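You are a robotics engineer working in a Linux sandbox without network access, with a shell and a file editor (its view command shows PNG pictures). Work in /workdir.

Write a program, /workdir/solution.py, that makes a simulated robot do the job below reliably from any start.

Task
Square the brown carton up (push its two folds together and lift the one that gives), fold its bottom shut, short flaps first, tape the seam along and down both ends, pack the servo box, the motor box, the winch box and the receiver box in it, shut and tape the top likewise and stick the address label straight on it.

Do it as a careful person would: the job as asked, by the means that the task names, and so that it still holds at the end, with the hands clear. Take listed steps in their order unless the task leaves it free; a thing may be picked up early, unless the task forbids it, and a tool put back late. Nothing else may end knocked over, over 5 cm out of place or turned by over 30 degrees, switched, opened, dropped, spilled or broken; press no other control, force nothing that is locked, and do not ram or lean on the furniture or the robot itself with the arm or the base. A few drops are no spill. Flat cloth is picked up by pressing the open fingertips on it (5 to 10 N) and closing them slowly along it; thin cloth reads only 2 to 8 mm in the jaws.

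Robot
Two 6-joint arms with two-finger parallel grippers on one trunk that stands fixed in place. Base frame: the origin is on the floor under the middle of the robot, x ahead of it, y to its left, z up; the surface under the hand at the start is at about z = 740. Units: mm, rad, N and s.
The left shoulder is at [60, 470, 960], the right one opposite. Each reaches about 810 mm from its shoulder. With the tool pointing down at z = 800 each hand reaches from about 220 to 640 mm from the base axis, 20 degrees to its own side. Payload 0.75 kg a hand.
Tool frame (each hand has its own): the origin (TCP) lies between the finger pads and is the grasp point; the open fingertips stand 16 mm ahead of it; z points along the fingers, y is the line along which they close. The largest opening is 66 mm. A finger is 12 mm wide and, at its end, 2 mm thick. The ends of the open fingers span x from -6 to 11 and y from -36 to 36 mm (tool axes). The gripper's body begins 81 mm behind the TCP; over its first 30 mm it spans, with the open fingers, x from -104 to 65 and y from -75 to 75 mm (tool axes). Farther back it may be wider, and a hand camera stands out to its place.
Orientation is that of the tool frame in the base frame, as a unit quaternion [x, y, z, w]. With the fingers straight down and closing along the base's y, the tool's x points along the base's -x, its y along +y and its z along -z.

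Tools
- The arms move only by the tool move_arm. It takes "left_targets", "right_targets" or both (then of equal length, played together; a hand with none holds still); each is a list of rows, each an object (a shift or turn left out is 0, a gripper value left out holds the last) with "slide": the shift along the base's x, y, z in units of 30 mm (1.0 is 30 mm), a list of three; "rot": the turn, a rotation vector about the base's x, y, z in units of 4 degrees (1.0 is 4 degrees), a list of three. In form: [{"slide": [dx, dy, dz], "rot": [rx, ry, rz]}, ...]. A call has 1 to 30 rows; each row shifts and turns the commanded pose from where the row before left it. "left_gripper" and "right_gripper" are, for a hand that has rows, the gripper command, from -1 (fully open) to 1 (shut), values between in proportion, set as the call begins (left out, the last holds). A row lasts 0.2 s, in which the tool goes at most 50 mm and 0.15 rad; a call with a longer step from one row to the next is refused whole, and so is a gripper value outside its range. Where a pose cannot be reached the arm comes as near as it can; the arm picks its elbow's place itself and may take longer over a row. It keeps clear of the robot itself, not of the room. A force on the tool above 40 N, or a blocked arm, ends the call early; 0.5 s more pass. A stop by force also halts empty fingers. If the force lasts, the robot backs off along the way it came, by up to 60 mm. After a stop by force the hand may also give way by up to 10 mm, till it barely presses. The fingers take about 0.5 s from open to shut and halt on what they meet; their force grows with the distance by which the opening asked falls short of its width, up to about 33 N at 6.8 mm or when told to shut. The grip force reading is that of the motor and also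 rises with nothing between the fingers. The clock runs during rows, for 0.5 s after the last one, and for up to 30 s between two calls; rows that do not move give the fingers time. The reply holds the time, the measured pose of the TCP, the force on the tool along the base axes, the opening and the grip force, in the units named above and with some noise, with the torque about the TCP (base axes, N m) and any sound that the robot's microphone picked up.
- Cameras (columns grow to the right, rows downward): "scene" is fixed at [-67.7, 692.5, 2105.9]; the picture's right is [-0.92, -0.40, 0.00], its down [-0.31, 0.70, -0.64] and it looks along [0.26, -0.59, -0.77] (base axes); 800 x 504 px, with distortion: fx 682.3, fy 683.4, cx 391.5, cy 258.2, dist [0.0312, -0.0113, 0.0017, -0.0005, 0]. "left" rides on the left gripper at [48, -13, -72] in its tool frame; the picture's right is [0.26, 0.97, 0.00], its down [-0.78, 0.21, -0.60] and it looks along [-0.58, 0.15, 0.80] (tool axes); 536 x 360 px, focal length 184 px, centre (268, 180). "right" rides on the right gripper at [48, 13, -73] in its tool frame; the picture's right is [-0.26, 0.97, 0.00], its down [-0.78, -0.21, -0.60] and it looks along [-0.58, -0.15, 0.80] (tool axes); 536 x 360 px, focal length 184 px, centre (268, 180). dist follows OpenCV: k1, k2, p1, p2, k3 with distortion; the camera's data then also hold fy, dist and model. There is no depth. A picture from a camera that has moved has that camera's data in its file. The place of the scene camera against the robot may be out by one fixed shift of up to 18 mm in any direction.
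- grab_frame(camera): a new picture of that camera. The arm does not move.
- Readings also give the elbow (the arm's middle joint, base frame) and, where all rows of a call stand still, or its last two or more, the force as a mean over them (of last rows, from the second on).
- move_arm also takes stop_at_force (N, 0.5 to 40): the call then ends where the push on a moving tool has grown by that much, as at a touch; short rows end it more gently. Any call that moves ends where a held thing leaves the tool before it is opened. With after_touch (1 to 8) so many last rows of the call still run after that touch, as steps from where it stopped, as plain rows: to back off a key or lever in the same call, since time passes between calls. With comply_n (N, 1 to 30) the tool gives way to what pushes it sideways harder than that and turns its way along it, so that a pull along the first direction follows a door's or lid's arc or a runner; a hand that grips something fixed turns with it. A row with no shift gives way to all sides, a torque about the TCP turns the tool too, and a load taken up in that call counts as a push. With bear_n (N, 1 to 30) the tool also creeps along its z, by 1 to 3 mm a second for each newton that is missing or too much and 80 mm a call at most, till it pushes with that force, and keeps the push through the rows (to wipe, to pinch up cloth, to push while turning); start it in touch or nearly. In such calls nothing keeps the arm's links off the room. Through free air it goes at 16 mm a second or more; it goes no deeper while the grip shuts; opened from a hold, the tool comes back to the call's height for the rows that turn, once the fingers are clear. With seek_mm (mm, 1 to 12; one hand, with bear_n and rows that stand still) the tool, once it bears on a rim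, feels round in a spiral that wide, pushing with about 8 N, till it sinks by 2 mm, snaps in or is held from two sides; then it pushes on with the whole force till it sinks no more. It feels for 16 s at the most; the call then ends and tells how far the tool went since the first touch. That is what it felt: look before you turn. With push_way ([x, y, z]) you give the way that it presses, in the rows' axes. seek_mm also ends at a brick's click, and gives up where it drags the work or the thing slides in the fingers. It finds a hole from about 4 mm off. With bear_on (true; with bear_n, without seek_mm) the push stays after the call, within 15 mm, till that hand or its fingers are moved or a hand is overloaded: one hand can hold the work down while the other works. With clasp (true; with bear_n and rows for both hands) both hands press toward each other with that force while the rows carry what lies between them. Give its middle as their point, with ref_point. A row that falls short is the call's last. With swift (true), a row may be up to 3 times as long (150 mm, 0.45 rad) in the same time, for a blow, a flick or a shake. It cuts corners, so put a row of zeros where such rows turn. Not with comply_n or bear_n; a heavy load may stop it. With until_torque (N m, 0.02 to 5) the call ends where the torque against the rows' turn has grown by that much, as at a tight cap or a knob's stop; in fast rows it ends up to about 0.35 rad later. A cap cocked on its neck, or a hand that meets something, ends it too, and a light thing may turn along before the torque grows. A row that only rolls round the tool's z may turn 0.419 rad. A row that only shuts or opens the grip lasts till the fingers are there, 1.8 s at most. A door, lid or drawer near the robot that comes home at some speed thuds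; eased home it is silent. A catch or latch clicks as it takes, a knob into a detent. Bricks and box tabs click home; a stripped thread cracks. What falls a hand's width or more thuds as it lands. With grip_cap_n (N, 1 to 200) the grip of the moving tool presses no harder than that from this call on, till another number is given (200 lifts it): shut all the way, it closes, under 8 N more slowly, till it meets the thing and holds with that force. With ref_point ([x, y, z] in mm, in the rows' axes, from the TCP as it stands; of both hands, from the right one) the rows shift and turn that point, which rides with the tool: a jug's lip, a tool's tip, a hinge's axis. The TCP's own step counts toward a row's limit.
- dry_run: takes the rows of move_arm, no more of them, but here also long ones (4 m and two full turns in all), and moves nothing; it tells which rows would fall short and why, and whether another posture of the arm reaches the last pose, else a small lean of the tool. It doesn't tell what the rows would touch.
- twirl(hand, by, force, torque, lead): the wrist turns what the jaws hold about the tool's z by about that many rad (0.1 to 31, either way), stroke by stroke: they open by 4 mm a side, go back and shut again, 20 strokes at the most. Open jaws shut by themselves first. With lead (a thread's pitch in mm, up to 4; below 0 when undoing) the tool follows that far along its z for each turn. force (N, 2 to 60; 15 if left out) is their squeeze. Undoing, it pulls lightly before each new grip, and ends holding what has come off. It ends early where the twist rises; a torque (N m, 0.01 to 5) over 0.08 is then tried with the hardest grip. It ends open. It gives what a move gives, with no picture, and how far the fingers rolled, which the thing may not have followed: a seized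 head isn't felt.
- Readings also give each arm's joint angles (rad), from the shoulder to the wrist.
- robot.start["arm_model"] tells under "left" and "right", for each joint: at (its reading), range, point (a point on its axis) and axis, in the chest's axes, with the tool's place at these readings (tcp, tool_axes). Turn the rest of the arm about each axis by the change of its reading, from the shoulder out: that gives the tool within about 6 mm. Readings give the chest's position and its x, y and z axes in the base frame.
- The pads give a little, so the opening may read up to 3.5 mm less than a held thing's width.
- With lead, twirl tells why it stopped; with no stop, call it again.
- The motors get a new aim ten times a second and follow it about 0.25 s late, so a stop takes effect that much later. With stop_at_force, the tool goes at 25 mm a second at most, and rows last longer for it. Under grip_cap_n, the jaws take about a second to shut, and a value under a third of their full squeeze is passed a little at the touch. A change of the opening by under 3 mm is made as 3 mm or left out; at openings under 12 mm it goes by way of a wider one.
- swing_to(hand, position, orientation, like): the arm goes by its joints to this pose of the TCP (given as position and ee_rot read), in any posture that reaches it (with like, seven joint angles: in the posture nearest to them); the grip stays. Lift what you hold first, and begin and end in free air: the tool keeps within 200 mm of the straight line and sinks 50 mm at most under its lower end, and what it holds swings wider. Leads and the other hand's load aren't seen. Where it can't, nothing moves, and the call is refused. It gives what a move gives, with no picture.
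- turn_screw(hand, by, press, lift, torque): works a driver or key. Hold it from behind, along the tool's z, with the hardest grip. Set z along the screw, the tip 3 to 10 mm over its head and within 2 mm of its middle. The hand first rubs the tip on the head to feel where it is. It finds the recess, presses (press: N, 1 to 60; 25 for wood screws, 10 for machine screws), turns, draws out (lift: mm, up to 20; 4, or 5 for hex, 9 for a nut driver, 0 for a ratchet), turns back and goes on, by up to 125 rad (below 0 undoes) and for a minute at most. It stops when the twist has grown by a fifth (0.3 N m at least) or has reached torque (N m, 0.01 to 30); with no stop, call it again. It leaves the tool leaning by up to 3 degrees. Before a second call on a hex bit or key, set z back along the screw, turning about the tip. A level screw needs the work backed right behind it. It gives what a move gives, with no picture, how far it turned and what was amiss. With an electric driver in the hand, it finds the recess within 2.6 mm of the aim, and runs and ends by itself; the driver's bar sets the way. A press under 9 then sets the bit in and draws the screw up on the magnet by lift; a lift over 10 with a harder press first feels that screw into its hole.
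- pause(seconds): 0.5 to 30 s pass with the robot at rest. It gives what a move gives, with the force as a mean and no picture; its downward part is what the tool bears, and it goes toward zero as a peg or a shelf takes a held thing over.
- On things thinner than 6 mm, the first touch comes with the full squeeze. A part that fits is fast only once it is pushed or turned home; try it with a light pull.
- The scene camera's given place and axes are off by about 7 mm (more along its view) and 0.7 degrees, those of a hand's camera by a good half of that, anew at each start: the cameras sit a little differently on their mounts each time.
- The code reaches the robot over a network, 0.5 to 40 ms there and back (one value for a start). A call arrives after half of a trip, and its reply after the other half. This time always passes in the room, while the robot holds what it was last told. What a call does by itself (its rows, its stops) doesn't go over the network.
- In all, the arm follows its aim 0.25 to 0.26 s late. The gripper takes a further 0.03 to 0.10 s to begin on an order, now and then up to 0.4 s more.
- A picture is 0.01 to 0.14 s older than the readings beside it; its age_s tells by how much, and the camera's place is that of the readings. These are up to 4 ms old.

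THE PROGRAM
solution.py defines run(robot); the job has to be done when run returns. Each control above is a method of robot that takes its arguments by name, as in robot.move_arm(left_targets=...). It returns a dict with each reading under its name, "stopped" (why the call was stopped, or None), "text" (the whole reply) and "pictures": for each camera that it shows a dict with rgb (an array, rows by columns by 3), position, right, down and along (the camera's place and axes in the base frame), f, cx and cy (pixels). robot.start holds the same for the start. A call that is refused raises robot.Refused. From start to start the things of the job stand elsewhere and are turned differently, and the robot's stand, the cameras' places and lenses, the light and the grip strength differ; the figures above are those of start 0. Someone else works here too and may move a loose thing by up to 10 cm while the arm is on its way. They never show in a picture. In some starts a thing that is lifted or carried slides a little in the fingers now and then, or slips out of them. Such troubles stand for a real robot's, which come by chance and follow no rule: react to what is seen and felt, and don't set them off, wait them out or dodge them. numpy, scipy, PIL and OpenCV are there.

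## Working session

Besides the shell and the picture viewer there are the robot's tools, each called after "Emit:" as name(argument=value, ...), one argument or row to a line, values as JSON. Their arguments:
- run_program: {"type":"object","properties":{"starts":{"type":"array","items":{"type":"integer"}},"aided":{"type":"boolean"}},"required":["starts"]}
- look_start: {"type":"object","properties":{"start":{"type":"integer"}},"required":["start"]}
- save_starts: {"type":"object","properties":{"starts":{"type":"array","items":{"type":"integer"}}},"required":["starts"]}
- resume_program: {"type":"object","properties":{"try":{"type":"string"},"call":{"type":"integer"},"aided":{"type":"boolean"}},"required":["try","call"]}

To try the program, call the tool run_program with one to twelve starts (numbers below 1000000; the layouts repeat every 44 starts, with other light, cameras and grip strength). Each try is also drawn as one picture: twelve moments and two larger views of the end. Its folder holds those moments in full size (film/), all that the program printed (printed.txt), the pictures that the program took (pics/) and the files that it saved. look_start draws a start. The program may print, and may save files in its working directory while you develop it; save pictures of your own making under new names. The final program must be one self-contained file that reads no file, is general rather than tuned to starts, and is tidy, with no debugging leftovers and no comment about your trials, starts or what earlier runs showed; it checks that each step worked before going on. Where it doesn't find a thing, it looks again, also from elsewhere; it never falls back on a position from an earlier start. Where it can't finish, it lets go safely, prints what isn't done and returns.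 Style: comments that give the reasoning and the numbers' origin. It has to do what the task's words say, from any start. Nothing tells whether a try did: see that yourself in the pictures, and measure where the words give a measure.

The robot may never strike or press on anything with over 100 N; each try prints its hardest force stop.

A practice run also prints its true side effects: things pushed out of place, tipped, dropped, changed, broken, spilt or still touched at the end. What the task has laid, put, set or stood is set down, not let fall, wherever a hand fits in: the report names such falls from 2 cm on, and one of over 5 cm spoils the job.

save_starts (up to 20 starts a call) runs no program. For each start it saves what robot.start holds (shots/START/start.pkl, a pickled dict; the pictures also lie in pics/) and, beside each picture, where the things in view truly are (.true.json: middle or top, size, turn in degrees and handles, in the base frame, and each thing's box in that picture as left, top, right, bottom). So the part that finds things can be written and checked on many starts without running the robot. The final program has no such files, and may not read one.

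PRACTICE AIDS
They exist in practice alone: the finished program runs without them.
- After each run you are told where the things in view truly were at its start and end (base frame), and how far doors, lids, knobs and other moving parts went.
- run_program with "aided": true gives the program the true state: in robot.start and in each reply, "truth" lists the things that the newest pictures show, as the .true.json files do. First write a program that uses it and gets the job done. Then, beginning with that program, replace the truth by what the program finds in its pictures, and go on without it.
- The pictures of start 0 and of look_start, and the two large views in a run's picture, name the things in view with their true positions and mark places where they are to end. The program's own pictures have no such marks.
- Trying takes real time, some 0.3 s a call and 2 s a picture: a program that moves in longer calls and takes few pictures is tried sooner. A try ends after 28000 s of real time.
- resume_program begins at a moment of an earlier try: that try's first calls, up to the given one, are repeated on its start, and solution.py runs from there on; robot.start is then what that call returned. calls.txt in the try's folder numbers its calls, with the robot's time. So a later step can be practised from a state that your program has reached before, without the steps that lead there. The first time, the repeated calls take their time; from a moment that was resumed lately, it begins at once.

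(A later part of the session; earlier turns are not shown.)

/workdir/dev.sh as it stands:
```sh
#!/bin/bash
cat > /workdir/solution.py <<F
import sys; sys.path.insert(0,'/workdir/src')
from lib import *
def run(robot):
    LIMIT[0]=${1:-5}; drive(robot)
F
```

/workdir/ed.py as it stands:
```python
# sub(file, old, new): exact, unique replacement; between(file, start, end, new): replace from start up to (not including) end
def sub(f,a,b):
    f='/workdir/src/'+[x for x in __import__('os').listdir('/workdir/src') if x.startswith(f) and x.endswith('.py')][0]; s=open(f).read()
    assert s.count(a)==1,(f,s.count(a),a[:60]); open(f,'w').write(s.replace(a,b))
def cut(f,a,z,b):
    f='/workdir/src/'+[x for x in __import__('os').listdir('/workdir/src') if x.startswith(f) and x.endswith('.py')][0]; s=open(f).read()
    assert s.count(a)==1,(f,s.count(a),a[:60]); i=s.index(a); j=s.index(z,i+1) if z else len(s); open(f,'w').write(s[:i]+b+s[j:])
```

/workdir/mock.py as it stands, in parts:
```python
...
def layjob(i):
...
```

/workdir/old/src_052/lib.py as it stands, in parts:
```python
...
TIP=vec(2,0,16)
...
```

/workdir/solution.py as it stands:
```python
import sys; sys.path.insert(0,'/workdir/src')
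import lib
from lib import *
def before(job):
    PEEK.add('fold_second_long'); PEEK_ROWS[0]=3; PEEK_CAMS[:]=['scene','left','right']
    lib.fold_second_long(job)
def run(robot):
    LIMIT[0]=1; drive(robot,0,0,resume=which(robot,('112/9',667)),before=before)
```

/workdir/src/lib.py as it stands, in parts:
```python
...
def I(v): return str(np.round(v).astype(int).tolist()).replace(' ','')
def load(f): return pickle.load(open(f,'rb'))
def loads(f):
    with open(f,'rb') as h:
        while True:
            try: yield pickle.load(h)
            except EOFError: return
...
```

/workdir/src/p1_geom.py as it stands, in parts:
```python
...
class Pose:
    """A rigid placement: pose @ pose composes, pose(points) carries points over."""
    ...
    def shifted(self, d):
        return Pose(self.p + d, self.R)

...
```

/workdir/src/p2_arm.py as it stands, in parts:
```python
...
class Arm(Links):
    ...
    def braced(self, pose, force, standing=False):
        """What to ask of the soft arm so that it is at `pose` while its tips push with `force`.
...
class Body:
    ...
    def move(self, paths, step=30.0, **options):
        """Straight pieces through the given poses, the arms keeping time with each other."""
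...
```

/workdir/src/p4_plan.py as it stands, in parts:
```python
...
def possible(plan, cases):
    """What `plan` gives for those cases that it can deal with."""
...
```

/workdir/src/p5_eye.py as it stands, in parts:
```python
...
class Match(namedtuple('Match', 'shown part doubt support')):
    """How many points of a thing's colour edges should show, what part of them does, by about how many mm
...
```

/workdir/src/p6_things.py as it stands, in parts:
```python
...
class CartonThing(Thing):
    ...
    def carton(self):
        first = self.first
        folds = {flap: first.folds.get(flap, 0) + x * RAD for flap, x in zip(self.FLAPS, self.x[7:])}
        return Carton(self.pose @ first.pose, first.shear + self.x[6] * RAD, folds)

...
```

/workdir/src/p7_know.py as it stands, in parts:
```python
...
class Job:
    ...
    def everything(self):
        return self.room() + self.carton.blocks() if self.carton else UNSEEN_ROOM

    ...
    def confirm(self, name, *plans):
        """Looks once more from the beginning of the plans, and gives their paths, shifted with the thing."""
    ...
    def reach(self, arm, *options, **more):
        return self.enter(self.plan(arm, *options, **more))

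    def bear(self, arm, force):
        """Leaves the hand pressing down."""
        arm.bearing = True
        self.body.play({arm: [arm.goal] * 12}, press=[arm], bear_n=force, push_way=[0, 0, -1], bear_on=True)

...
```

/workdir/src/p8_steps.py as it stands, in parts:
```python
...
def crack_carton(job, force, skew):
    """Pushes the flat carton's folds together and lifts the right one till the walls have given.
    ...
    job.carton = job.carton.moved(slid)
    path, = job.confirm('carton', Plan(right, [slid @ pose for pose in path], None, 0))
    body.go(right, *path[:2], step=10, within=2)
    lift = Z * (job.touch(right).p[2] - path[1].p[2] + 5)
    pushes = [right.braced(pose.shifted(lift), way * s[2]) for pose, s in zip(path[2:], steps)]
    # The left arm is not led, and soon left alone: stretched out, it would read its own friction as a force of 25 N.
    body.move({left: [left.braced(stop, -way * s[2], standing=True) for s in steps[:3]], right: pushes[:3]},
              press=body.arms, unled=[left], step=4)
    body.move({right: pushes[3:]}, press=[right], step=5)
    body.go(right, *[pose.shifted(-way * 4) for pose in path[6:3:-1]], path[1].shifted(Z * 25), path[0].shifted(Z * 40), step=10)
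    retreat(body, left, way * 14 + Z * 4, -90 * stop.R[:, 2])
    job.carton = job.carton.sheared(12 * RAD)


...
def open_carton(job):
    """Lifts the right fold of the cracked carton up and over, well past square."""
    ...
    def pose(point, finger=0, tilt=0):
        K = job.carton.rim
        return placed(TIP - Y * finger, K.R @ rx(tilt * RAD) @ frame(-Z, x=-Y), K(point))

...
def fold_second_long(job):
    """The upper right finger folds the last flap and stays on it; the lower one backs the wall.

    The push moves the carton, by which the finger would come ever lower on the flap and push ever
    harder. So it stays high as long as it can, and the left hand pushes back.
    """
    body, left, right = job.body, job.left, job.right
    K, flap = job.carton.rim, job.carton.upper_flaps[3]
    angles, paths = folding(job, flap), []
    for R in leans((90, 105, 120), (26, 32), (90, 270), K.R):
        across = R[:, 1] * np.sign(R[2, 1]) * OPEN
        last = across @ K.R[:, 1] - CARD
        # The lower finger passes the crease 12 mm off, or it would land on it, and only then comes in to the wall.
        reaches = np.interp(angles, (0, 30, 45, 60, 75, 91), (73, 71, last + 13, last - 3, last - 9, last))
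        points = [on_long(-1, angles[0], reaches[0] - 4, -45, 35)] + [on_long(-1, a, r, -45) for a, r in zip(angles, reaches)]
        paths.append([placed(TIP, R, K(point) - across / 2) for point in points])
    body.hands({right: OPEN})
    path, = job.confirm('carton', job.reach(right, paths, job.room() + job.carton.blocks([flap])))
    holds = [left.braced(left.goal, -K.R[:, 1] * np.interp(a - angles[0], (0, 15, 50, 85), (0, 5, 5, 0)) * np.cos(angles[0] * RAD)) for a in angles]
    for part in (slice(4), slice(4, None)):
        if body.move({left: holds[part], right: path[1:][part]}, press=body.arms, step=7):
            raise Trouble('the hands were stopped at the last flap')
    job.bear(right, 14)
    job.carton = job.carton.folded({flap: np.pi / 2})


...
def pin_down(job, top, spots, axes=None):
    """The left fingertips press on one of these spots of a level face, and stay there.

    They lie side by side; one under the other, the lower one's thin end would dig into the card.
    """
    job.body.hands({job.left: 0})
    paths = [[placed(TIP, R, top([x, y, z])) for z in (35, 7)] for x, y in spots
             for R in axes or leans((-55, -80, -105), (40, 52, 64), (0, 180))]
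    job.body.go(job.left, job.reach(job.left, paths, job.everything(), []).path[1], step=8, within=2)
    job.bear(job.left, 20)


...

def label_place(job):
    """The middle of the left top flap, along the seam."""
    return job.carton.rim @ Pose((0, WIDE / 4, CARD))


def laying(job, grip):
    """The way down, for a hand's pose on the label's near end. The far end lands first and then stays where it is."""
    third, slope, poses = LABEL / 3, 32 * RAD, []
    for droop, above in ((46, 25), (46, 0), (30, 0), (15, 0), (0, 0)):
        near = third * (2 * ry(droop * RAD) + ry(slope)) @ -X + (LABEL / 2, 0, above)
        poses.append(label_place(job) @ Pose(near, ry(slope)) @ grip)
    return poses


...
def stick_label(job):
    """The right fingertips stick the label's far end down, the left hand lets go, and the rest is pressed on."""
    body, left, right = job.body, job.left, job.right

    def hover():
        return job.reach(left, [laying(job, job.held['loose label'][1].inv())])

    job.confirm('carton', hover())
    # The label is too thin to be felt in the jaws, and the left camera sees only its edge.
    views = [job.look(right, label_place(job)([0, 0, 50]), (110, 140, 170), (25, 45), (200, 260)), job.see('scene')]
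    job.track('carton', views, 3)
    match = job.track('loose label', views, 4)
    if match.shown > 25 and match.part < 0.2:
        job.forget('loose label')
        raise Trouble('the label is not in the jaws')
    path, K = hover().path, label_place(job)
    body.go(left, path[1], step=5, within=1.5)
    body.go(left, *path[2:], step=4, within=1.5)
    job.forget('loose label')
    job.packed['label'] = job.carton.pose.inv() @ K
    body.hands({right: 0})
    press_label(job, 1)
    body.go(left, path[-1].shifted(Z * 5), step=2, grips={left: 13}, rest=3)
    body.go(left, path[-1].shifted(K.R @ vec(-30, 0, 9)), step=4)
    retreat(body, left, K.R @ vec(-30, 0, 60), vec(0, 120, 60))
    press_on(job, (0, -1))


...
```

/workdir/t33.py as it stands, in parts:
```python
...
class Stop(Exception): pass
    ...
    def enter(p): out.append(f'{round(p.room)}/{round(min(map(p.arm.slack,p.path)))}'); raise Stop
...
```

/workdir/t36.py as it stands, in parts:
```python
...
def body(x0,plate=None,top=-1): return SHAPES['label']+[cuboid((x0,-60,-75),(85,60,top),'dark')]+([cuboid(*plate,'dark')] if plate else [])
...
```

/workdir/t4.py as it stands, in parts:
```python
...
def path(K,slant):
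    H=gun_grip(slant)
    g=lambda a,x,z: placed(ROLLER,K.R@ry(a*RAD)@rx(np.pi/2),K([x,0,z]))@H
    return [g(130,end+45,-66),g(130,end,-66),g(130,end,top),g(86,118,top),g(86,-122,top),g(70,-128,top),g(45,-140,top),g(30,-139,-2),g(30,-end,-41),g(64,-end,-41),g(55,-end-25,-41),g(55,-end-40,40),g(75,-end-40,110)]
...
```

```bash
cd /workdir; cat > t42.py <<'E'
import sys,glob; sys.path.insert(0,'src')
from lib import *
for pat in sys.argv[1:]:
  for d in sorted(glob.glob(f'runs/{pat}_*')):
    A=list(loads(d+'/rec.pkl'))
    for i,r in enumerate(A):
        if r[0]=='ck' and r[2]=='crack_carton':
            nxt=[x for x in A[i+1:] if x[0]=='ck'][:1]
            if not nxt: continue
            calls=[x for x in A[i:] if x[0]=='call' and x[1]<=nxt[0][1] and any(n=='crack_carton' for n,l in x[5])]
            k=[j for j,x in enumerate(calls) if len(x[2].get('left_targets',[]))>8 and len(x[2].get('right_targets',[]))>8]
            if not k: continue
            k=k[-1]; C=pickle.loads(r[3]).carton.pose; P=lambda x,h:x[4][h][4](TIP)
            r0,r1,r2=(P(calls[k+j],'right') for j in(-1,0,1)); l0,l1=(P(calls[k+j],'left') for j in(-1,0))
            print(d[5:],r[1],'R1',I(C.R.T@(r1-r0)),'L1',I(C.R.T@(l1-l0)),'F',I(C.R.T@calls[k][3]['right_wrist_force']),'R2',I(C.R.T@(r2-r0)),'stop' if calls[k+1][3]['stopped'] else '','->',nxt[0][2],'W%.0f'%(pickle.loads(nxt[0][3]).carton.shear/RAD))
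E
python t42.py 102 104 112 2>&1 | cut -c1-190
```

```text
102_start0 40 R1 [-1,17,39] L1 [-1,2,0] F [-1,-18,-3] R2 [2,77,130]  -> open_carton W14
102_start11 40 R1 [-11,17,35] L1 [0,2,0] F [-2,-15,-6] R2 [-2,39,126]  -> crack_carton W3
102_start11 68 R1 [-5,19,38] L1 [-1,1,0] F [2,-17,-4] R2 [-3,81,132]  -> open_carton W13
102_start16 39 R1 [-9,16,38] L1 [-3,3,-1] F [0,-17,-8] R2 [5,34,118] stop -> crack_carton W3
102_start16 67 R1 [2,19,41] L1 [1,3,1] F [3,-15,-5] R2 [6,84,136]  -> open_carton W13
102_start17 40 R1 [-14,20,37] L1 [1,2,0] F [-2,-14,-4] R2 [-9,85,132]  -> open_carton W12
104_start1 40 R1 [2,20,38] L1 [-1,6,-1] F [4,-13,-4] R2 [-3,80,129]  -> open_carton W12
104_start4 40 R1 [-2,19,37] L1 [-1,4,-1] F [0,-17,-4] R2 [0,79,129]  -> open_carton W13
104_start5 40 R1 [-11,16,38] L1 [0,3,0] F [0,-18,-4] R2 [-10,79,131]  -> open_carton W13
104_start7 40 R1 [-4,21,40] L1 [-3,4,0] F [1,-14,-4] R2 [-1,82,132]  -> open_carton W12
112_start10 40 R1 [-14,15,38] L1 [0,3,-1] F [-3,-22,-5] R2 [-9,30,109] stop -> crack_carton W3
112_start10 72 R1 [1,20,40] L1 [-1,1,1] F [-2,-19,-4] R2 [3,81,131]  -> open_carton W12
112_start12 40 R1 [6,20,40] L1 [0,2,0] F [1,-16,-4] R2 [6,82,132]  -> open_carton W14
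112_start8 40 R1 [-2,17,40] L1 [-1,2,0] F [3,-15,-3] R2 [-3,80,132]  -> open_carton W13
112_start9 42 R1 [-3,16,39] L1 [0,1,0] F [-1,-16,-3] R2 [-1,78,132]  -> open_carton W11
```

```bash
cd /workdir; cat > /tmp/e.py <<'E'
from ed import *
sub('p8','''    body.move({right: pushes[3:]}, press=[right], step=5)
    body.go(right, *[pose.shifted(-way * 4) for pose in path[6:3:-1]], path[1].shifted(Z * 25), path[0].shifted(Z * 40), step=10)
''','''    for k in (3, 4, 5):
        body.move({right: [pushes[k]]}, press=[right], step=5)
        # If the walls have not given, the carton rises flat and holds the hand back.
        if (path[k + 2].p - right.pose.p) @ way > 18:
            break
    body.go(right, *[pose.shifted(-way * 4) for pose in path[k + 1:3:-1]], path[1].shifted(Z * 25), path[0].shifted(Z * 40), step=10)
''')
sub('p8','''job.everything(), []).path[1], step=8, within=2)
    job.bear(job.left, 20)''','''job.everything(), []).path[1], step=8)
    job.bear(job.left, 20)''')
sub('p8','''    holds = [left.braced(left.goal, -K.R[:, 1] * np.interp(a - angles[0], (0, 15, 50, 85), (0, 5, 5, 0)) * np.cos(angles[0] * RAD)) for a in angles]
''','''    forces = np.interp(angles - angles[0], (0, 15, 50, 85), (0, 5, 5, 0)) * np.cos(angles[0] * RAD)
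    holds = [left.braced(left.goal, -K.R[:, 1] * force) for force in forces]
''')
E
python /tmp/e.py; cat mk.sh; bash mk.sh 1,10 1 9 2>&1 | tail -5; (FUZZ=1 ST=1,10 python mock.py 106 120 > /tmp/f2.txt 2>&1 &) ; ./dev.sh 5
```

```text
# mk.sh first,last starts... : the mock on two cores, only what is odd
st=$1; shift; f(){ ST=$st python mock.py "$@" 2>&1 | awk '/^[0-9]+ t[0-9]+ /{step=$3; next} /^ *[0-9]+ (track|hunt)|^Once|^The label|room 0 .*q5 -|room [5-9] .*slack ([2-9][0-9]|1[0-9][0-9]|[2-9][0-9][0-9])|arms 1[01] apart/{next} {gsub(/  +/," "); sub(/!![0-9]+ [a-z_]+:/,"!!"); l=(/DONE|FAILED/ ? $0 : "   " step ":" $0); if(l!=p) print l; p=l}'; }
h=$(($#/2)); f "${@:1:h}" > /tmp/a & f "${@:h+1}" > /tmp/b; wait; cat /tmp/a /tmp/b | cut -c1-130
   run_tape: !! Trouble('the tape does not take') line [629]
1 DONE 361 calls 829 s; cpu 18
   run_tape: !! Trouble('the tape does not take') line [629]
9 DONE 373 calls 864 s; cpu 16
```

```bash
cd /workdir; grep -n "stopped" mock.py | head; 
```

```text
8:        r={'time_s':s.t,'stopped':None,'text':''}
```

```bash
cd /workdir; sed -i "8s/'text':''}/'text':'','heard':'rip, snap'}/" mock.py; sleep 45; cat /tmp/f2.txt | grep -v "track\|hunt" | tail -40 | cut -c1-150; bash mk.sh 1,10 1 9 2>&1 | tail -5
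```

```text
291 t674 fold_second_long
299 t692 hold_seam
305 t707 take_gun
     right room 0 (25, 12, 180) slack 124 q5 -0.9
314 t736 run_tape
  !!337 run_tape: Trouble('the tape does not take') line [629]
Once more, as the tape does not take.
338 t780 put_gun_back
     right room 0 (67, 74, -70) slack 124 q5 -1.6
     right room 0 (67, 74, -70) slack 124 q5 -1.6
351 t819 check_tape
353 t826 take_label
360 t842 stick_label
  !!360 stick_label: Trouble('the left arm has no posture for its next step') line [978, 976]
Once more, as the left arm has no posture for its next step.
365 t851 stick_label
  !!365 stick_label: Trouble('the left arm has no posture for its next step') line [978, 976]
Once more, as the left arm has no posture for its next step.
368 t854 stick_label
  !!368 stick_label: Trouble('the left arm has no posture for its next step') line [978, 976]
Once more, as the left arm has no posture for its next step.
371 t858 stick_label
  !!371 stick_label: Trouble('the left arm has no posture for its next step') line [978, 976]
Once more, as the left arm has no posture for its next step.
374 t861 stick_label
  !!374 stick_label: Trouble('the left arm has no posture for its next step') line [978, 976]
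Once more, as the left arm has no posture for its next step.
377 t864 stick_label
  !!377 stick_label: Trouble('the left arm has no posture for its next step') line [978, 976]
Once more, as the left arm has no posture for its next step.
380 t867 stick_label
  !!380 stick_label: Trouble('the left arm has no posture for its next step') line [978, 976]
Once more, as the left arm has no posture for its next step.
383 t871 stick_label
  !!383 stick_label: Trouble('the left arm has no posture for its next step') line [978, 976]
Once more, as the left arm has no posture for its next step.
386 t874 stick_label
  !!386 stick_label: Trouble('the left arm has no posture for its next step') line [978, 976]
Once more, as the left arm has no posture for its next step.
120 FAILED stick the label on one of its steps fails again and again
   run_tape: MOCK: arms 7 apart at 315
1 DONE 377 calls 869 s; cpu 18
   run_tape: MOCK: arms 9 apart at 128
   run_tape: MOCK: arms 9 apart at 327
9 DONE 388 calls 903 s; cpu 16
```

```bash
cd /workdir; cat > /tmp/e.py <<'E'
from ed import *
sub('p8','''def label_place(job):
    """The middle of the left top flap, along the seam."""
    return job.carton.rim @ Pose((0, WIDE / 4, CARD))


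def laying(job, grip):''','''def label_place(job, along=0):
    """The middle of the left top flap, along the seam."""
    return job.carton.rim @ Pose((along, WIDE / 4, CARD))


def laying(job, grip, along=0):''')
sub('p8','poses.append(label_place(job) @ Pose(near','poses.append(label_place(job, along) @ Pose(near')
sub('p8','''    def hover():
        return job.reach(left, [laying(job, job.held['loose label'][1].inv())])

    job.confirm('carton', hover())
''','''    def hover():
        """Should the carton have been moved out of reach, the label goes as near to the flap's middle as it can."""
        found = possible(lambda along: (job.plan(left, [laying(job, job.held['loose label'][1].inv(), along)]), along), (0, -15, 15, -35, 35, -55))
        plan, along = max(found, key=lambda both: both[0].room > -job.leeway)
        return job.enter(plan), label_place(job, along)

    job.confirm('carton', hover()[0])
''')
sub('p8','''    path, K = hover().path, label_place(job)
''','''    plan, K = hover()
    path = plan.path
''')
E
python /tmp/e.py; sed -n 1,200p mock.py | grep -n -A14 "def layout\|>=100" | head -50; grep -m12 -B1 -A3 "crack_carton:" /tmp/f2.txt | head -20; FUZZ=1 ST=1,10 python mock.py 120 2>&1 | tail -3
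```

```text
0 t0 crack_carton 21 0
  !!1 crack_carton: Trouble('the left arm has no posture for its next step') line [86, 53, 84]
Once more, as the left arm has no posture for its next step.
3 t3 crack_carton 23 -3
  !!3 crack_carton: Trouble('the left arm has no posture for its next step') line [86, 53, 84]
Once more, as the left arm has no posture for its next step.
5 t5 crack_carton 18 2
  !!5 crack_carton: Trouble('the left arm has no posture for its next step') line [86, 53, 84]
Once more, as the left arm has no posture for its next step.
7 t7 crack_carton 26 0
  !!7 crack_carton: Trouble('the left arm has no posture for its next step') line [86, 53, 84]
Once more, as the left arm has no posture for its next step.
9 t8 crack_carton 21 0
  !!9 crack_carton: Trouble('the left arm has no posture for its next step') line [86, 53, 84]
Once more, as the left arm has no posture for its next step.
11 t10 crack_carton 23 -3
  !!11 crack_carton: Trouble('the left arm has no posture for its next step') line [86, 53, 84]
Once more, as the left arm has no posture for its next step.
13 t12 crack_carton 18 2
  !!13 crack_carton: Trouble('the left arm has no posture for its next step') line [86, 53, 84]
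389 t919 press_on 
The label lies 15 mm from the middle of its flap and 0 degrees from straight.
120 DONE 406 calls 953 s; cpu 19
```

```bash
cd /workdir; sed -n 1,80p mock.py | cut -c1-220 | grep -v "^ *#" | sed -n 22,75p
```

```text
        d=apart(*[a.balls(s.q[a.hand]) for a in s.job.body.arms])
        if d<12: log('  MOCK: arms',round(d),'apart at',s.n)
        s.t+=.5+.2*max(len(k.get(h+'_targets') or []) for h in SIDE)
        return s.reply()
def truth(i):
    T={}
    for c in ['scene','left','right']:
        for t in json.load(open(f'/workdir/shots/{i}/pics/000_{c}.true.json'))['things']: T[t['name']]=t
    return T
def layjob(i):
    rng=np.random.default_rng(i); job=Job(Mock()); job.body.robot.job=job; T=truth(i) if i<20 else {}
    cx,cy=np.subtract(T['address label']['centre'][:2],(124,230)) if T else (rng.uniform(395,506),rng.uniform(-234,-32))
    u=lambda a,b=None:np.r_[rng.uniform(-a,a,2),0]; yaw=lambda a:rz(rng.uniform(-a,a)*RAD)
    B=Pose(vec(cx-61,cy+245,744.5)+u(8),yaw(4)); P={'board':B,'feeder':Pose((cx+124,cy+230,815),yaw(3)),'tape gun':Pose(vec(cx+40,cy-415,769)+u(40)*(1.5,.3,0),rz(10*RAD)@yaw(16))}
    for n,(x,y) in zip(GOODS,((-47,50),(-47,-50),(47,50),(47,-50))): P[n]=B@Pose((x,y,4.5+SIZES[n][2]/2),yaw(6))
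    for n in P:
        if TNAME.get(n,n) in T: P[n]=tpose(T[TNAME.get(n,n)])
    C=tpose(T['brown carton'],740) if 'brown carton' in T else Pose(vec(cx,cy,740)+u(30),yaw(9))
    job.carton=job.last_seen=Carton(C,3*RAD); job.places=P; job.home=dict(P); job.set_walls(); job.eyes=Eyes(job.body); return job
Job.find=lambda *a:None; Job.see=lambda *a:None; Job.track=lambda *a:Match(99,1,1,99); Job.glance=lambda *a:[]; Eyes.shoot=lambda *a:(0,0,0); Eyes.view=lambda *a:None
RNG=np.random.default_rng(0)
def jiggle(job,name,*a):
    if name=='carton' and traceback.extract_stack()[-2].name=='seen_carton' and getattr(job,'jig',None)!=job.body.robot.n:
        m=job.carton.middle; job.carton=job.carton.moved(placed(m,rz(RNG.normal()*3*RAD),m+np.r_[RNG.normal(size=2)*7,0])); job.jig=job.body.robot.n
if os.environ.get('FUZZ'): Job.find=jiggle
def play(i,first=0,last=99):
    global RNG; RNG=np.random.default_rng(i); job=layjob(i); t0=time.time()
    try:
        for what,nxt in STAGES[first:last]: pursue(job,nxt)
        free_hands(job); log(i,'DONE',job.body.robot.n,'calls',round(job.body.robot.t),'s; cpu',round(time.time()-t0))
    except Trouble as e: log(i,'FAILED',what,e)
if __name__=='__main__':
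    tr=Job.track; instrument(); Job.track=tr; Eyes.view=lambda *a:None; lib.frozen=lambda j:0
    import lib as _l; _l.tape_shows=lambda j,v:np.ones(1,bool)*(j.body.robot.n%2>-1)
    lo,hi=map(int,os.environ.get('ST','0,99').split(','))
    for i in sys.argv[1:]: play(int(i),lo,hi)
```

```bash
cd /workdir; python - <<'E'
import json,glob
for s in range(20):
    T={}
    for f in glob.glob(f'shots/{s}/pics/*.true.json')+glob.glob(f'shots/{s}/*.true.json'):
        d=json.load(open(f)); d=d if isinstance(d,list) else d.get('things',d)
        for t in d: T[t['name']]=t
    print(s,*[f"{n.split()[-1]}{[round(v) for v in T[n]['centre'][:2]]}y{T[n].get('yaw',0):.0f}" for n in ('brown carton','goods board','red tape gun') if n in T])
E
```

```text
0 carton[350, -270]y-95 board[339, -6]y-92
1 carton[395, -148]y-90 board[331, 104]y-96
2 carton[435, -172]y-88 board[390, 113]y-85
3 carton[362, -75]y-97 board[335, 198]y-85
4 carton[363, -127]y-89 board[334, 156]y-95
5 carton[395, -198]y-90 board[340, 57]y-90
6 carton[437, -89]y-86 board[427, 214]y-94
7 carton[442, -161]y-93 board[431, 106]y-91
8 carton[459, -171]y-95 board[426, 116]y-87
9 board[390, 107]y-90
10 carton[374, -205]y-96 board[339, 61]y-93
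11 carton[462, -116]y-85 board[433, 166]y-87
12 carton[417, -164]y-89 board[383, 110]y-87
13 carton[481, -128]y-86 board[437, 153]y-81
14 carton[419, -85]y-81 board[373, 211]y-90
15 carton[408, -183]y-98 board[374, 108]y-88
16 carton[395, -48]y-90 board[329, 197]y-94
17 carton[465, -215]y-79 board[434, 59]y-93
18 carton[495, -148]y-90 gun[515, -553]y10
19 carton[448, -236]y-89 gun[529, -590]y10
```

```bash
cd /workdir; cat > t43.py <<'E'
# crack/open planning over random layouts
import sys; sys.argv=sys.argv[:1]+sys.argv[1:]
from mock import *
Job.track=lambda *a:Match(99,1,1,99)
lo,hi=map(int,sys.argv[1:3])
for i in range(lo,hi):
    job=layjob(i); C=job.carton.pose; s=f'{i} carton{I(C.p[:2])} y{C.yaw/RAD:.0f} board{I(job.places["board"].p[:2])}'
    try:
        crack_carton(job,21,0); s2='cracked'
        open_carton(job)
    except Trouble as e: print(s,e,[x.name for x in traceback.extract_tb(e.__traceback__) if 'p8_' in x.filename][:1],flush=True)
E
(python t43.py 100 160 > /tmp/c1.txt 2>&1 &); (python t43.py 160 220 > /tmp/c2.txt 2>&1 &) ; cp -r src old/src_119; cat solution.py
```

```text
import sys; sys.path.insert(0,'/workdir/src')
from lib import *
def run(robot):
    LIMIT[0]=5; drive(robot)
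```

Emit:
run_program(
  starts=[13,15,18,10],
  aided=true,
)

```text
start 13: the program ran to its end; ended at 1142 s after 723 calls; force stops 0; side effects: post receiver was dropped, not set down; receiver box was let fall 20 cm into its place; picture: runs/119_start13/film.png
truly, at the start (base frame, mm): brown carton middle [481.0, -128.0, 742.0], turned -86.0 degrees; servo box middle [383.0, 195.0, 765.0], turned -81.0 degrees; brown carton inside top [436.0, -131.0, 828.0], turned -86.0 degrees; motor box middle [399.0, 96.0, 769.0], turned -81.0 degrees; winch box middle [475.0, 210.0, 767.0], turned -81.0 degrees; receiver box middle [492.0, 112.0, 761.0], turned -81.0 degrees; address label middle [619.0, 132.0, 815.0], turned -90.0 degrees; goods board middle [437.0, 153.0, 744.0], turned -81.0 degrees; label feeder middle [645.0, 132.0, 777.0], turned -90.0 degrees; brown carton left bottom flap middle [388.0, -99.0, 749.0], turned to 0.0 degrees (shut 90.0, open 0.0); brown carton front bottom flap middle [387.0, -134.0, 742.0], turned to 0.0 degrees (shut 90.0, open 0.0); brown carton left wall middle [478.0, -93.0, 749.0], turned to 2.0 degrees (shut 90.0, open 0.0); brown carton back bottom flap middle [399.0, -304.0, 752.0], turned to 0.0 degrees (shut 90.0, open 0.0); brown carton left top flap middle [568.0, -86.0, 749.0], turned to 0.0 degrees (shut 90.0, open 0.0); brown carton right bottom flap middle [405.0, -339.0, 745.0], turned to -0.0 degrees (shut 90.0, open 0.0); brown carton back wall middle [492.0, -297.0, 752.0], turned to 178.0 degrees (shut 90.0, open 0.0)
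truly, at the end (base frame, mm): brown carton middle [437.0, -184.0, 792.0], turned -14.0 degrees; servo box middle [468.0, -279.0, 763.0], turned -13.0 degrees; brown carton inside top [417.0, -268.0, 748.0], turned -14.0 degrees; motor box middle [365.0, -257.0, 767.0], turned -13.0 degrees; winch box middle [462.0, -277.0, 797.0], turned -14.0 degrees; receiver box middle [333.0, -246.0, 801.0], turned 168.0 degrees; address label middle [619.0, 132.0, 815.0], turned -90.0 degrees; brown carton front top flap middle [437.0, -184.0, 886.0], turned to 0.6 degrees (shut 90.0, open 0.0); brown carton back top flap middle [399.0, -353.0, 886.0], turned to 1.1 degrees (shut 90.0, open 0.0); brown carton left top flap middle [300.0, -240.0, 882.0], turned to 0.0 degrees (shut 90.0, open 0.0); brown carton right top flap middle [529.0, -295.0, 882.0], turned to 11.0 degrees (shut 90.0, open 0.0); brown carton left wall middle [300.0, -240.0, 792.0], turned to 88.9 degrees (shut 90.0, open 0.0); brown carton front bottom flap middle [427.0, -226.0, 742.0], turned to 90.0 degrees (shut 90.0, open 0.0); brown carton left bottom flap middle [342.0, -250.0, 745.0], turned to 89.7 degrees (shut 90.0, open 0.0); brown carton back wall middle [399.0, -353.0, 792.0], turned to 91.1 degrees (shut 90.0, open 0.0); brown carton right wall middle [537.0, -297.0, 792.0], turned to 88.9 degrees (shut 90.0, open 0.0)
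truly, parts that move: brown carton left bottom flap turns from 90 (shut) to 0 (open) degrees: 0 at the start, -43.2 to 96.2 on the way, 89.7 at the end; brown carton front bottom flap turns from 90 (shut) to 0 (open) degrees: 0 at the start, -1.5 to 90.3 on the way, 90 at the end; brown carton left wall turns from 90 (shut) to 0 (open) degrees: 2 at the start, 2 to 112.9 on the way, 88.9 at the end; brown carton back bottom flap turns from 90 (shut) to 0 (open) degrees: 0 at the start, -15.4 to 90.3 on the way, 90 at the end; brown carton left top flap turns from 90 (shut) to 0 (open) degrees: 0 at the start, 0 to 0 on the way, 0 at the end; brown carton right bottom flap turns from 90 (shut) to 0 (open) degrees: -0 at the start, -0 to 105.5 on the way, 89.7 at the end; brown carton back wall turns from 90 (shut) to 0 (open) degrees: 178 at the start, 45 to 178 on the way, 91.1 at the end; brown carton right wall turns from 90 (shut) to 0 (open) degrees: 2 at the start, 2 to 135 on the way, 88.9 at the end
FAILED Abort('too many troubles')

start 15: the program ran to its end; ended at 1494 s after 1041 calls; force stops 0; side effects: none; picture: runs/119_start15/film.png
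truly, at the start (base frame, mm): brown carton middle [408.0, -183.0, 742.0], turned -98.0 degrees; servo box middle [325.0, 156.0, 765.0], turned -88.0 degrees; brown carton inside top [364.0, -176.0, 828.0], turned -98.0 degrees; motor box middle [329.0, 56.0, 769.0], turned -88.0 degrees; winch box middle [419.0, 159.0, 767.0], turned -88.0 degrees; receiver box middle [423.0, 59.0, 761.0], turned -88.0 degrees; address label middle [574.0, 102.0, 815.0], turned -85.0 degrees; goods board middle [374.0, 108.0, 744.0], turned -88.0 degrees; brown carton left bottom flap middle [324.0, -135.0, 749.0], turned to 0.0 degrees (shut 90.0, open 0.0); brown carton front bottom flap middle [315.0, -169.0, 742.0], turned to 0.0 degrees (shut 90.0, open 0.0); brown carton left wall middle [413.0, -148.0, 749.0], turned to 2.0 degrees (shut 90.0, open 0.0); brown carton back bottom flap middle [290.0, -337.0, 752.0], turned to 0.0 degrees (shut 90.0, open 0.0); label feeder middle [600.0, 104.0, 777.0], turned -85.0 degrees; brown carton left top flap middle [502.0, -161.0, 749.0], turned to 0.0 degrees (shut 90.0, open 0.0); brown carton back wall middle [383.0, -351.0, 752.0], turned to 178.0 degrees (shut 90.0, open 0.0); brown carton front top flap middle [501.0, -197.0, 742.0], turned to 0.0 degrees (shut 90.0, open 0.0)
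truly, at the end (base frame, mm): brown carton middle [331.0, -240.0, 792.0], turned 142.0 degrees; address label middle [409.0, -137.0, 845.0], turned -128.0 degrees; red tape gun middle [461.0, -561.0, 769.0], turned 25.0 degrees; brown carton front top flap middle [357.0, -206.0, 843.0], turned to 90.1 degrees (shut 90.0, open 0.0); brown carton left top flap middle [444.0, -220.0, 839.0], turned to 89.9 degrees (shut 90.0, open 0.0); brown carton left wall middle [478.0, -245.0, 792.0], turned to 88.3 degrees (shut 90.0, open 0.0); brown carton back top flap middle [408.0, -134.0, 843.0], turned to 90.1 degrees (shut 90.0, open 0.0)
truly, parts that move: brown carton left bottom flap turns from 90 (shut) to 0 (open) degrees: 0 at the start, -44.1 to 99 on the way, 89.7 at the end; brown carton front bottom flap turns from 90 (shut) to 0 (open) degrees: 0 at the start, -0.1 to 90.3 on the way, 90 at the end; brown carton left wall turns from 90 (shut) to 0 (open) degrees: 2 at the start, 2 to 113.7 on the way, 88.3 at the end; brown carton back bottom flap turns from 90 (shut) to 0 (open) degrees: 0 at the start, -15.7 to 90.3 on the way, 90 at the end; brown carton left top flap turns from 90 (shut) to 0 (open) degrees: 0 at the start, 0 to 105.3 on the way, 89.9 at the end; brown carton back wall turns from 90 (shut) to 0 (open) degrees: 178 at the start, 45 to 178 on the way, 91.7 at the end; brown carton front top flap turns from 90 (shut) to 0 (open) degrees: 0 at the start, -17.6 to 90.3 on the way, 90.1 at the end; brown carton back top flap turns from 90 (shut) to 0 (open) degrees: 0 at the start, 0 to 90.3 on the way, 90.1 at the end
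DONE

start 18: the program ran to its end; ended at 1516 s after 1073 calls; force stops 0; side effects: none; picture: runs/119_start18/film.png
truly, at the start (base frame, mm): brown carton middle [495.0, -148.0, 742.0], turned -90.0 degrees; servo box middle [393.0, 157.0, 765.0], turned -90.0 degrees; brown carton inside top [450.0, -148.0, 828.0], turned -90.0 degrees; motor box middle [393.0, 57.0, 769.0], turned -90.0 degrees; winch box middle [487.0, 157.0, 767.0], turned -90.0 degrees; receiver box middle [487.0, 57.0, 761.0], turned -90.0 degrees; address label middle [619.0, 82.0, 815.0], turned -90.0 degrees; brown carton back bottom flap middle [401.0, -318.0, 752.0], turned to 0.0 degrees (shut 90.0, open 0.0); brown carton back wall middle [495.0, -318.0, 752.0], turned to 178.0 degrees (shut 90.0, open 0.0); brown carton front bottom flap middle [401.0, -148.0, 742.0], turned to 0.0 degrees (shut 90.0, open 0.0); brown carton left bottom flap middle [405.0, -113.0, 749.0], turned to 0.0 degrees (shut 90.0, open 0.0); brown carton back top flap middle [589.0, -318.0, 752.0], turned to 0.0 degrees (shut 90.0, open 0.0); brown carton left wall middle [495.0, -113.0, 749.0], turned to 2.0 degrees (shut 90.0, open 0.0); brown carton front top flap middle [589.0, -148.0, 742.0], turned to 0.0 degrees (shut 90.0, open 0.0); brown carton left top flap middle [585.0, -113.0, 749.0], turned to 0.0 degrees (shut 90.0, open 0.0); red tape gun middle [515.0, -553.0, 769.0], turned 10.0 degrees
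truly, at the end (base frame, mm): brown carton middle [480.0, -95.0, 792.0], turned -40.0 degrees; address label middle [455.0, -129.0, 845.0], turned -128.0 degrees; red tape gun middle [522.0, -549.0, 769.0], turned 12.0 degrees; brown carton back wall middle [373.0, -232.0, 792.0], turned to 91.8 degrees (shut 90.0, open 0.0); brown carton back top flap middle [401.0, -199.0, 843.0], turned to 89.8 degrees (shut 90.0, open 0.0); brown carton right top flap middle [486.0, -214.0, 839.0], turned to 89.9 degrees (shut 90.0, open 0.0); brown carton right wall middle [520.0, -241.0, 792.0], turned to 88.2 degrees (shut 90.0, open 0.0)
truly, parts that move: brown carton back bottom flap turns from 90 (shut) to 0 (open) degrees: 0 at the start, -14.7 to 90.3 on the way, 90 at the end; brown carton back wall turns from 90 (shut) to 0 (open) degrees: 178 at the start, 45 to 178 on the way, 91.8 at the end; brown carton front bottom flap turns from 90 (shut) to 0 (open) degrees: 0 at the start, -0.2 to 90.3 on the way, 90 at the end; brown carton left bottom flap turns from 90 (shut) to 0 (open) degrees: 0 at the start, -42.9 to 94.7 on the way, 89.7 at the end; brown carton back top flap turns from 90 (shut) to 0 (open) degrees: 0 at the start, -1.4 to 90.3 on the way, 89.8 at the end; brown carton left wall turns from 90 (shut) to 0 (open) degrees: 2 at the start, 2 to 118.4 on the way, 88.2 at the end; brown carton front top flap turns from 90 (shut) to 0 (open) degrees: 0 at the start, -16.4 to 90.3 on the way, 90.2 at the end; brown carton left top flap turns from 90 (shut) to 0 (open) degrees: 0 at the start, 0 to 90 on the way, 89.9 at the end
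DONE

start 10: the program ran to its end; ended at 1199 s after 823 calls; force stops 1, the hardest at 40 N; side effects: none; picture: runs/119_start10/film.png
truly, at the start (base frame, mm): brown carton middle [374.0, -205.0, 742.0], turned -96.0 degrees; servo box middle [294.0, 114.0, 765.0], turned -93.0 degrees; brown carton inside top [330.0, -201.0, 828.0], turned -96.0 degrees; motor box middle [289.0, 14.0, 769.0], turned -93.0 degrees; winch box middle [388.0, 109.0, 767.0], turned -93.0 degrees; receiver box middle [383.0, 9.0, 761.0], turned -93.0 degrees; address label middle [528.0, 45.0, 815.0], turned -97.0 degrees; brown carton left wall middle [377.0, -170.0, 749.0], turned to 2.0 degrees (shut 90.0, open 0.0); brown carton left bottom flap middle [288.0, -161.0, 749.0], turned to 0.0 degrees (shut 90.0, open 0.0); brown carton front bottom flap middle [281.0, -196.0, 742.0], turned to 0.0 degrees (shut 90.0, open 0.0); brown carton left top flap middle [467.0, -179.0, 749.0], turned to 0.0 degrees (shut 90.0, open 0.0); brown carton front top flap middle [467.0, -214.0, 742.0], turned to 0.0 degrees (shut 90.0, open 0.0); brown carton back wall middle [357.0, -374.0, 752.0], turned to 178.0 degrees (shut 90.0, open 0.0); brown carton back bottom flap middle [264.0, -365.0, 752.0], turned to 0.0 degrees (shut 90.0, open 0.0); goods board middle [339.0, 61.0, 744.0], turned -93.0 degrees; brown carton back top flap middle [451.0, -383.0, 752.0], turned to 0.0 degrees (shut 90.0, open 0.0)
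truly, at the end (base frame, mm): brown carton middle [396.0, -136.0, 792.0], turned -38.0 degrees; address label middle [370.0, -173.0, 845.0], turned -127.0 degrees; red tape gun middle [399.0, -597.0, 769.0], turned 28.0 degrees; brown carton back top flap middle [318.0, -241.0, 843.0], turned to 89.9 degrees (shut 90.0, open 0.0); brown carton right top flap middle [405.0, -255.0, 839.0], turned to 89.9 degrees (shut 90.0, open 0.0); brown carton back wall middle [292.0, -275.0, 792.0], turned to 91.3 degrees (shut 90.0, open 0.0); brown carton right wall middle [440.0, -281.0, 792.0], turned to 88.7 degrees (shut 90.0, open 0.0); brown carton front top flap middle [370.0, -170.0, 843.0], turned to 90.2 degrees (shut 90.0, open 0.0); brown carton left top flap middle [283.0, -156.0, 839.0], turned to 89.9 degrees (shut 90.0, open 0.0)
truly, parts that move: brown carton left wall turns from 90 (shut) to 0 (open) degrees: 2 at the start, 2 to 112.4 on the way, 88.7 at the end; brown carton left bottom flap turns from 90 (shut) to 0 (open) degrees: 0 at the start, -30.6 to 99.9 on the way, 89.7 at the end; brown carton front bottom flap turns from 90 (shut) to 0 (open) degrees: 0 at the start, -1.8 to 90.3 on the way, 90 at the end; brown carton left top flap turns from 90 (shut) to 0 (open) degrees: 0 at the start, 0 to 90 on the way, 89.9 at the end; brown carton front top flap turns from 90 (shut) to 0 (open) degrees: 0 at the start, -16.7 to 90.3 on the way, 90.2 at the end; brown carton back wall turns from 90 (shut) to 0 (open) degrees: 178 at the start, 45 to 178 on the way, 91.3 at the end; brown carton back bottom flap turns from 90 (shut) to 0 (open) degrees: 0 at the start, -16.2 to 90.3 on the way, 90 at the end; brown carton back top flap turns from 90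 (shut) to 0 (open) degrees: 0 at the start, 0 to 90.3 on the way, 89.9 at the end
DONE
```

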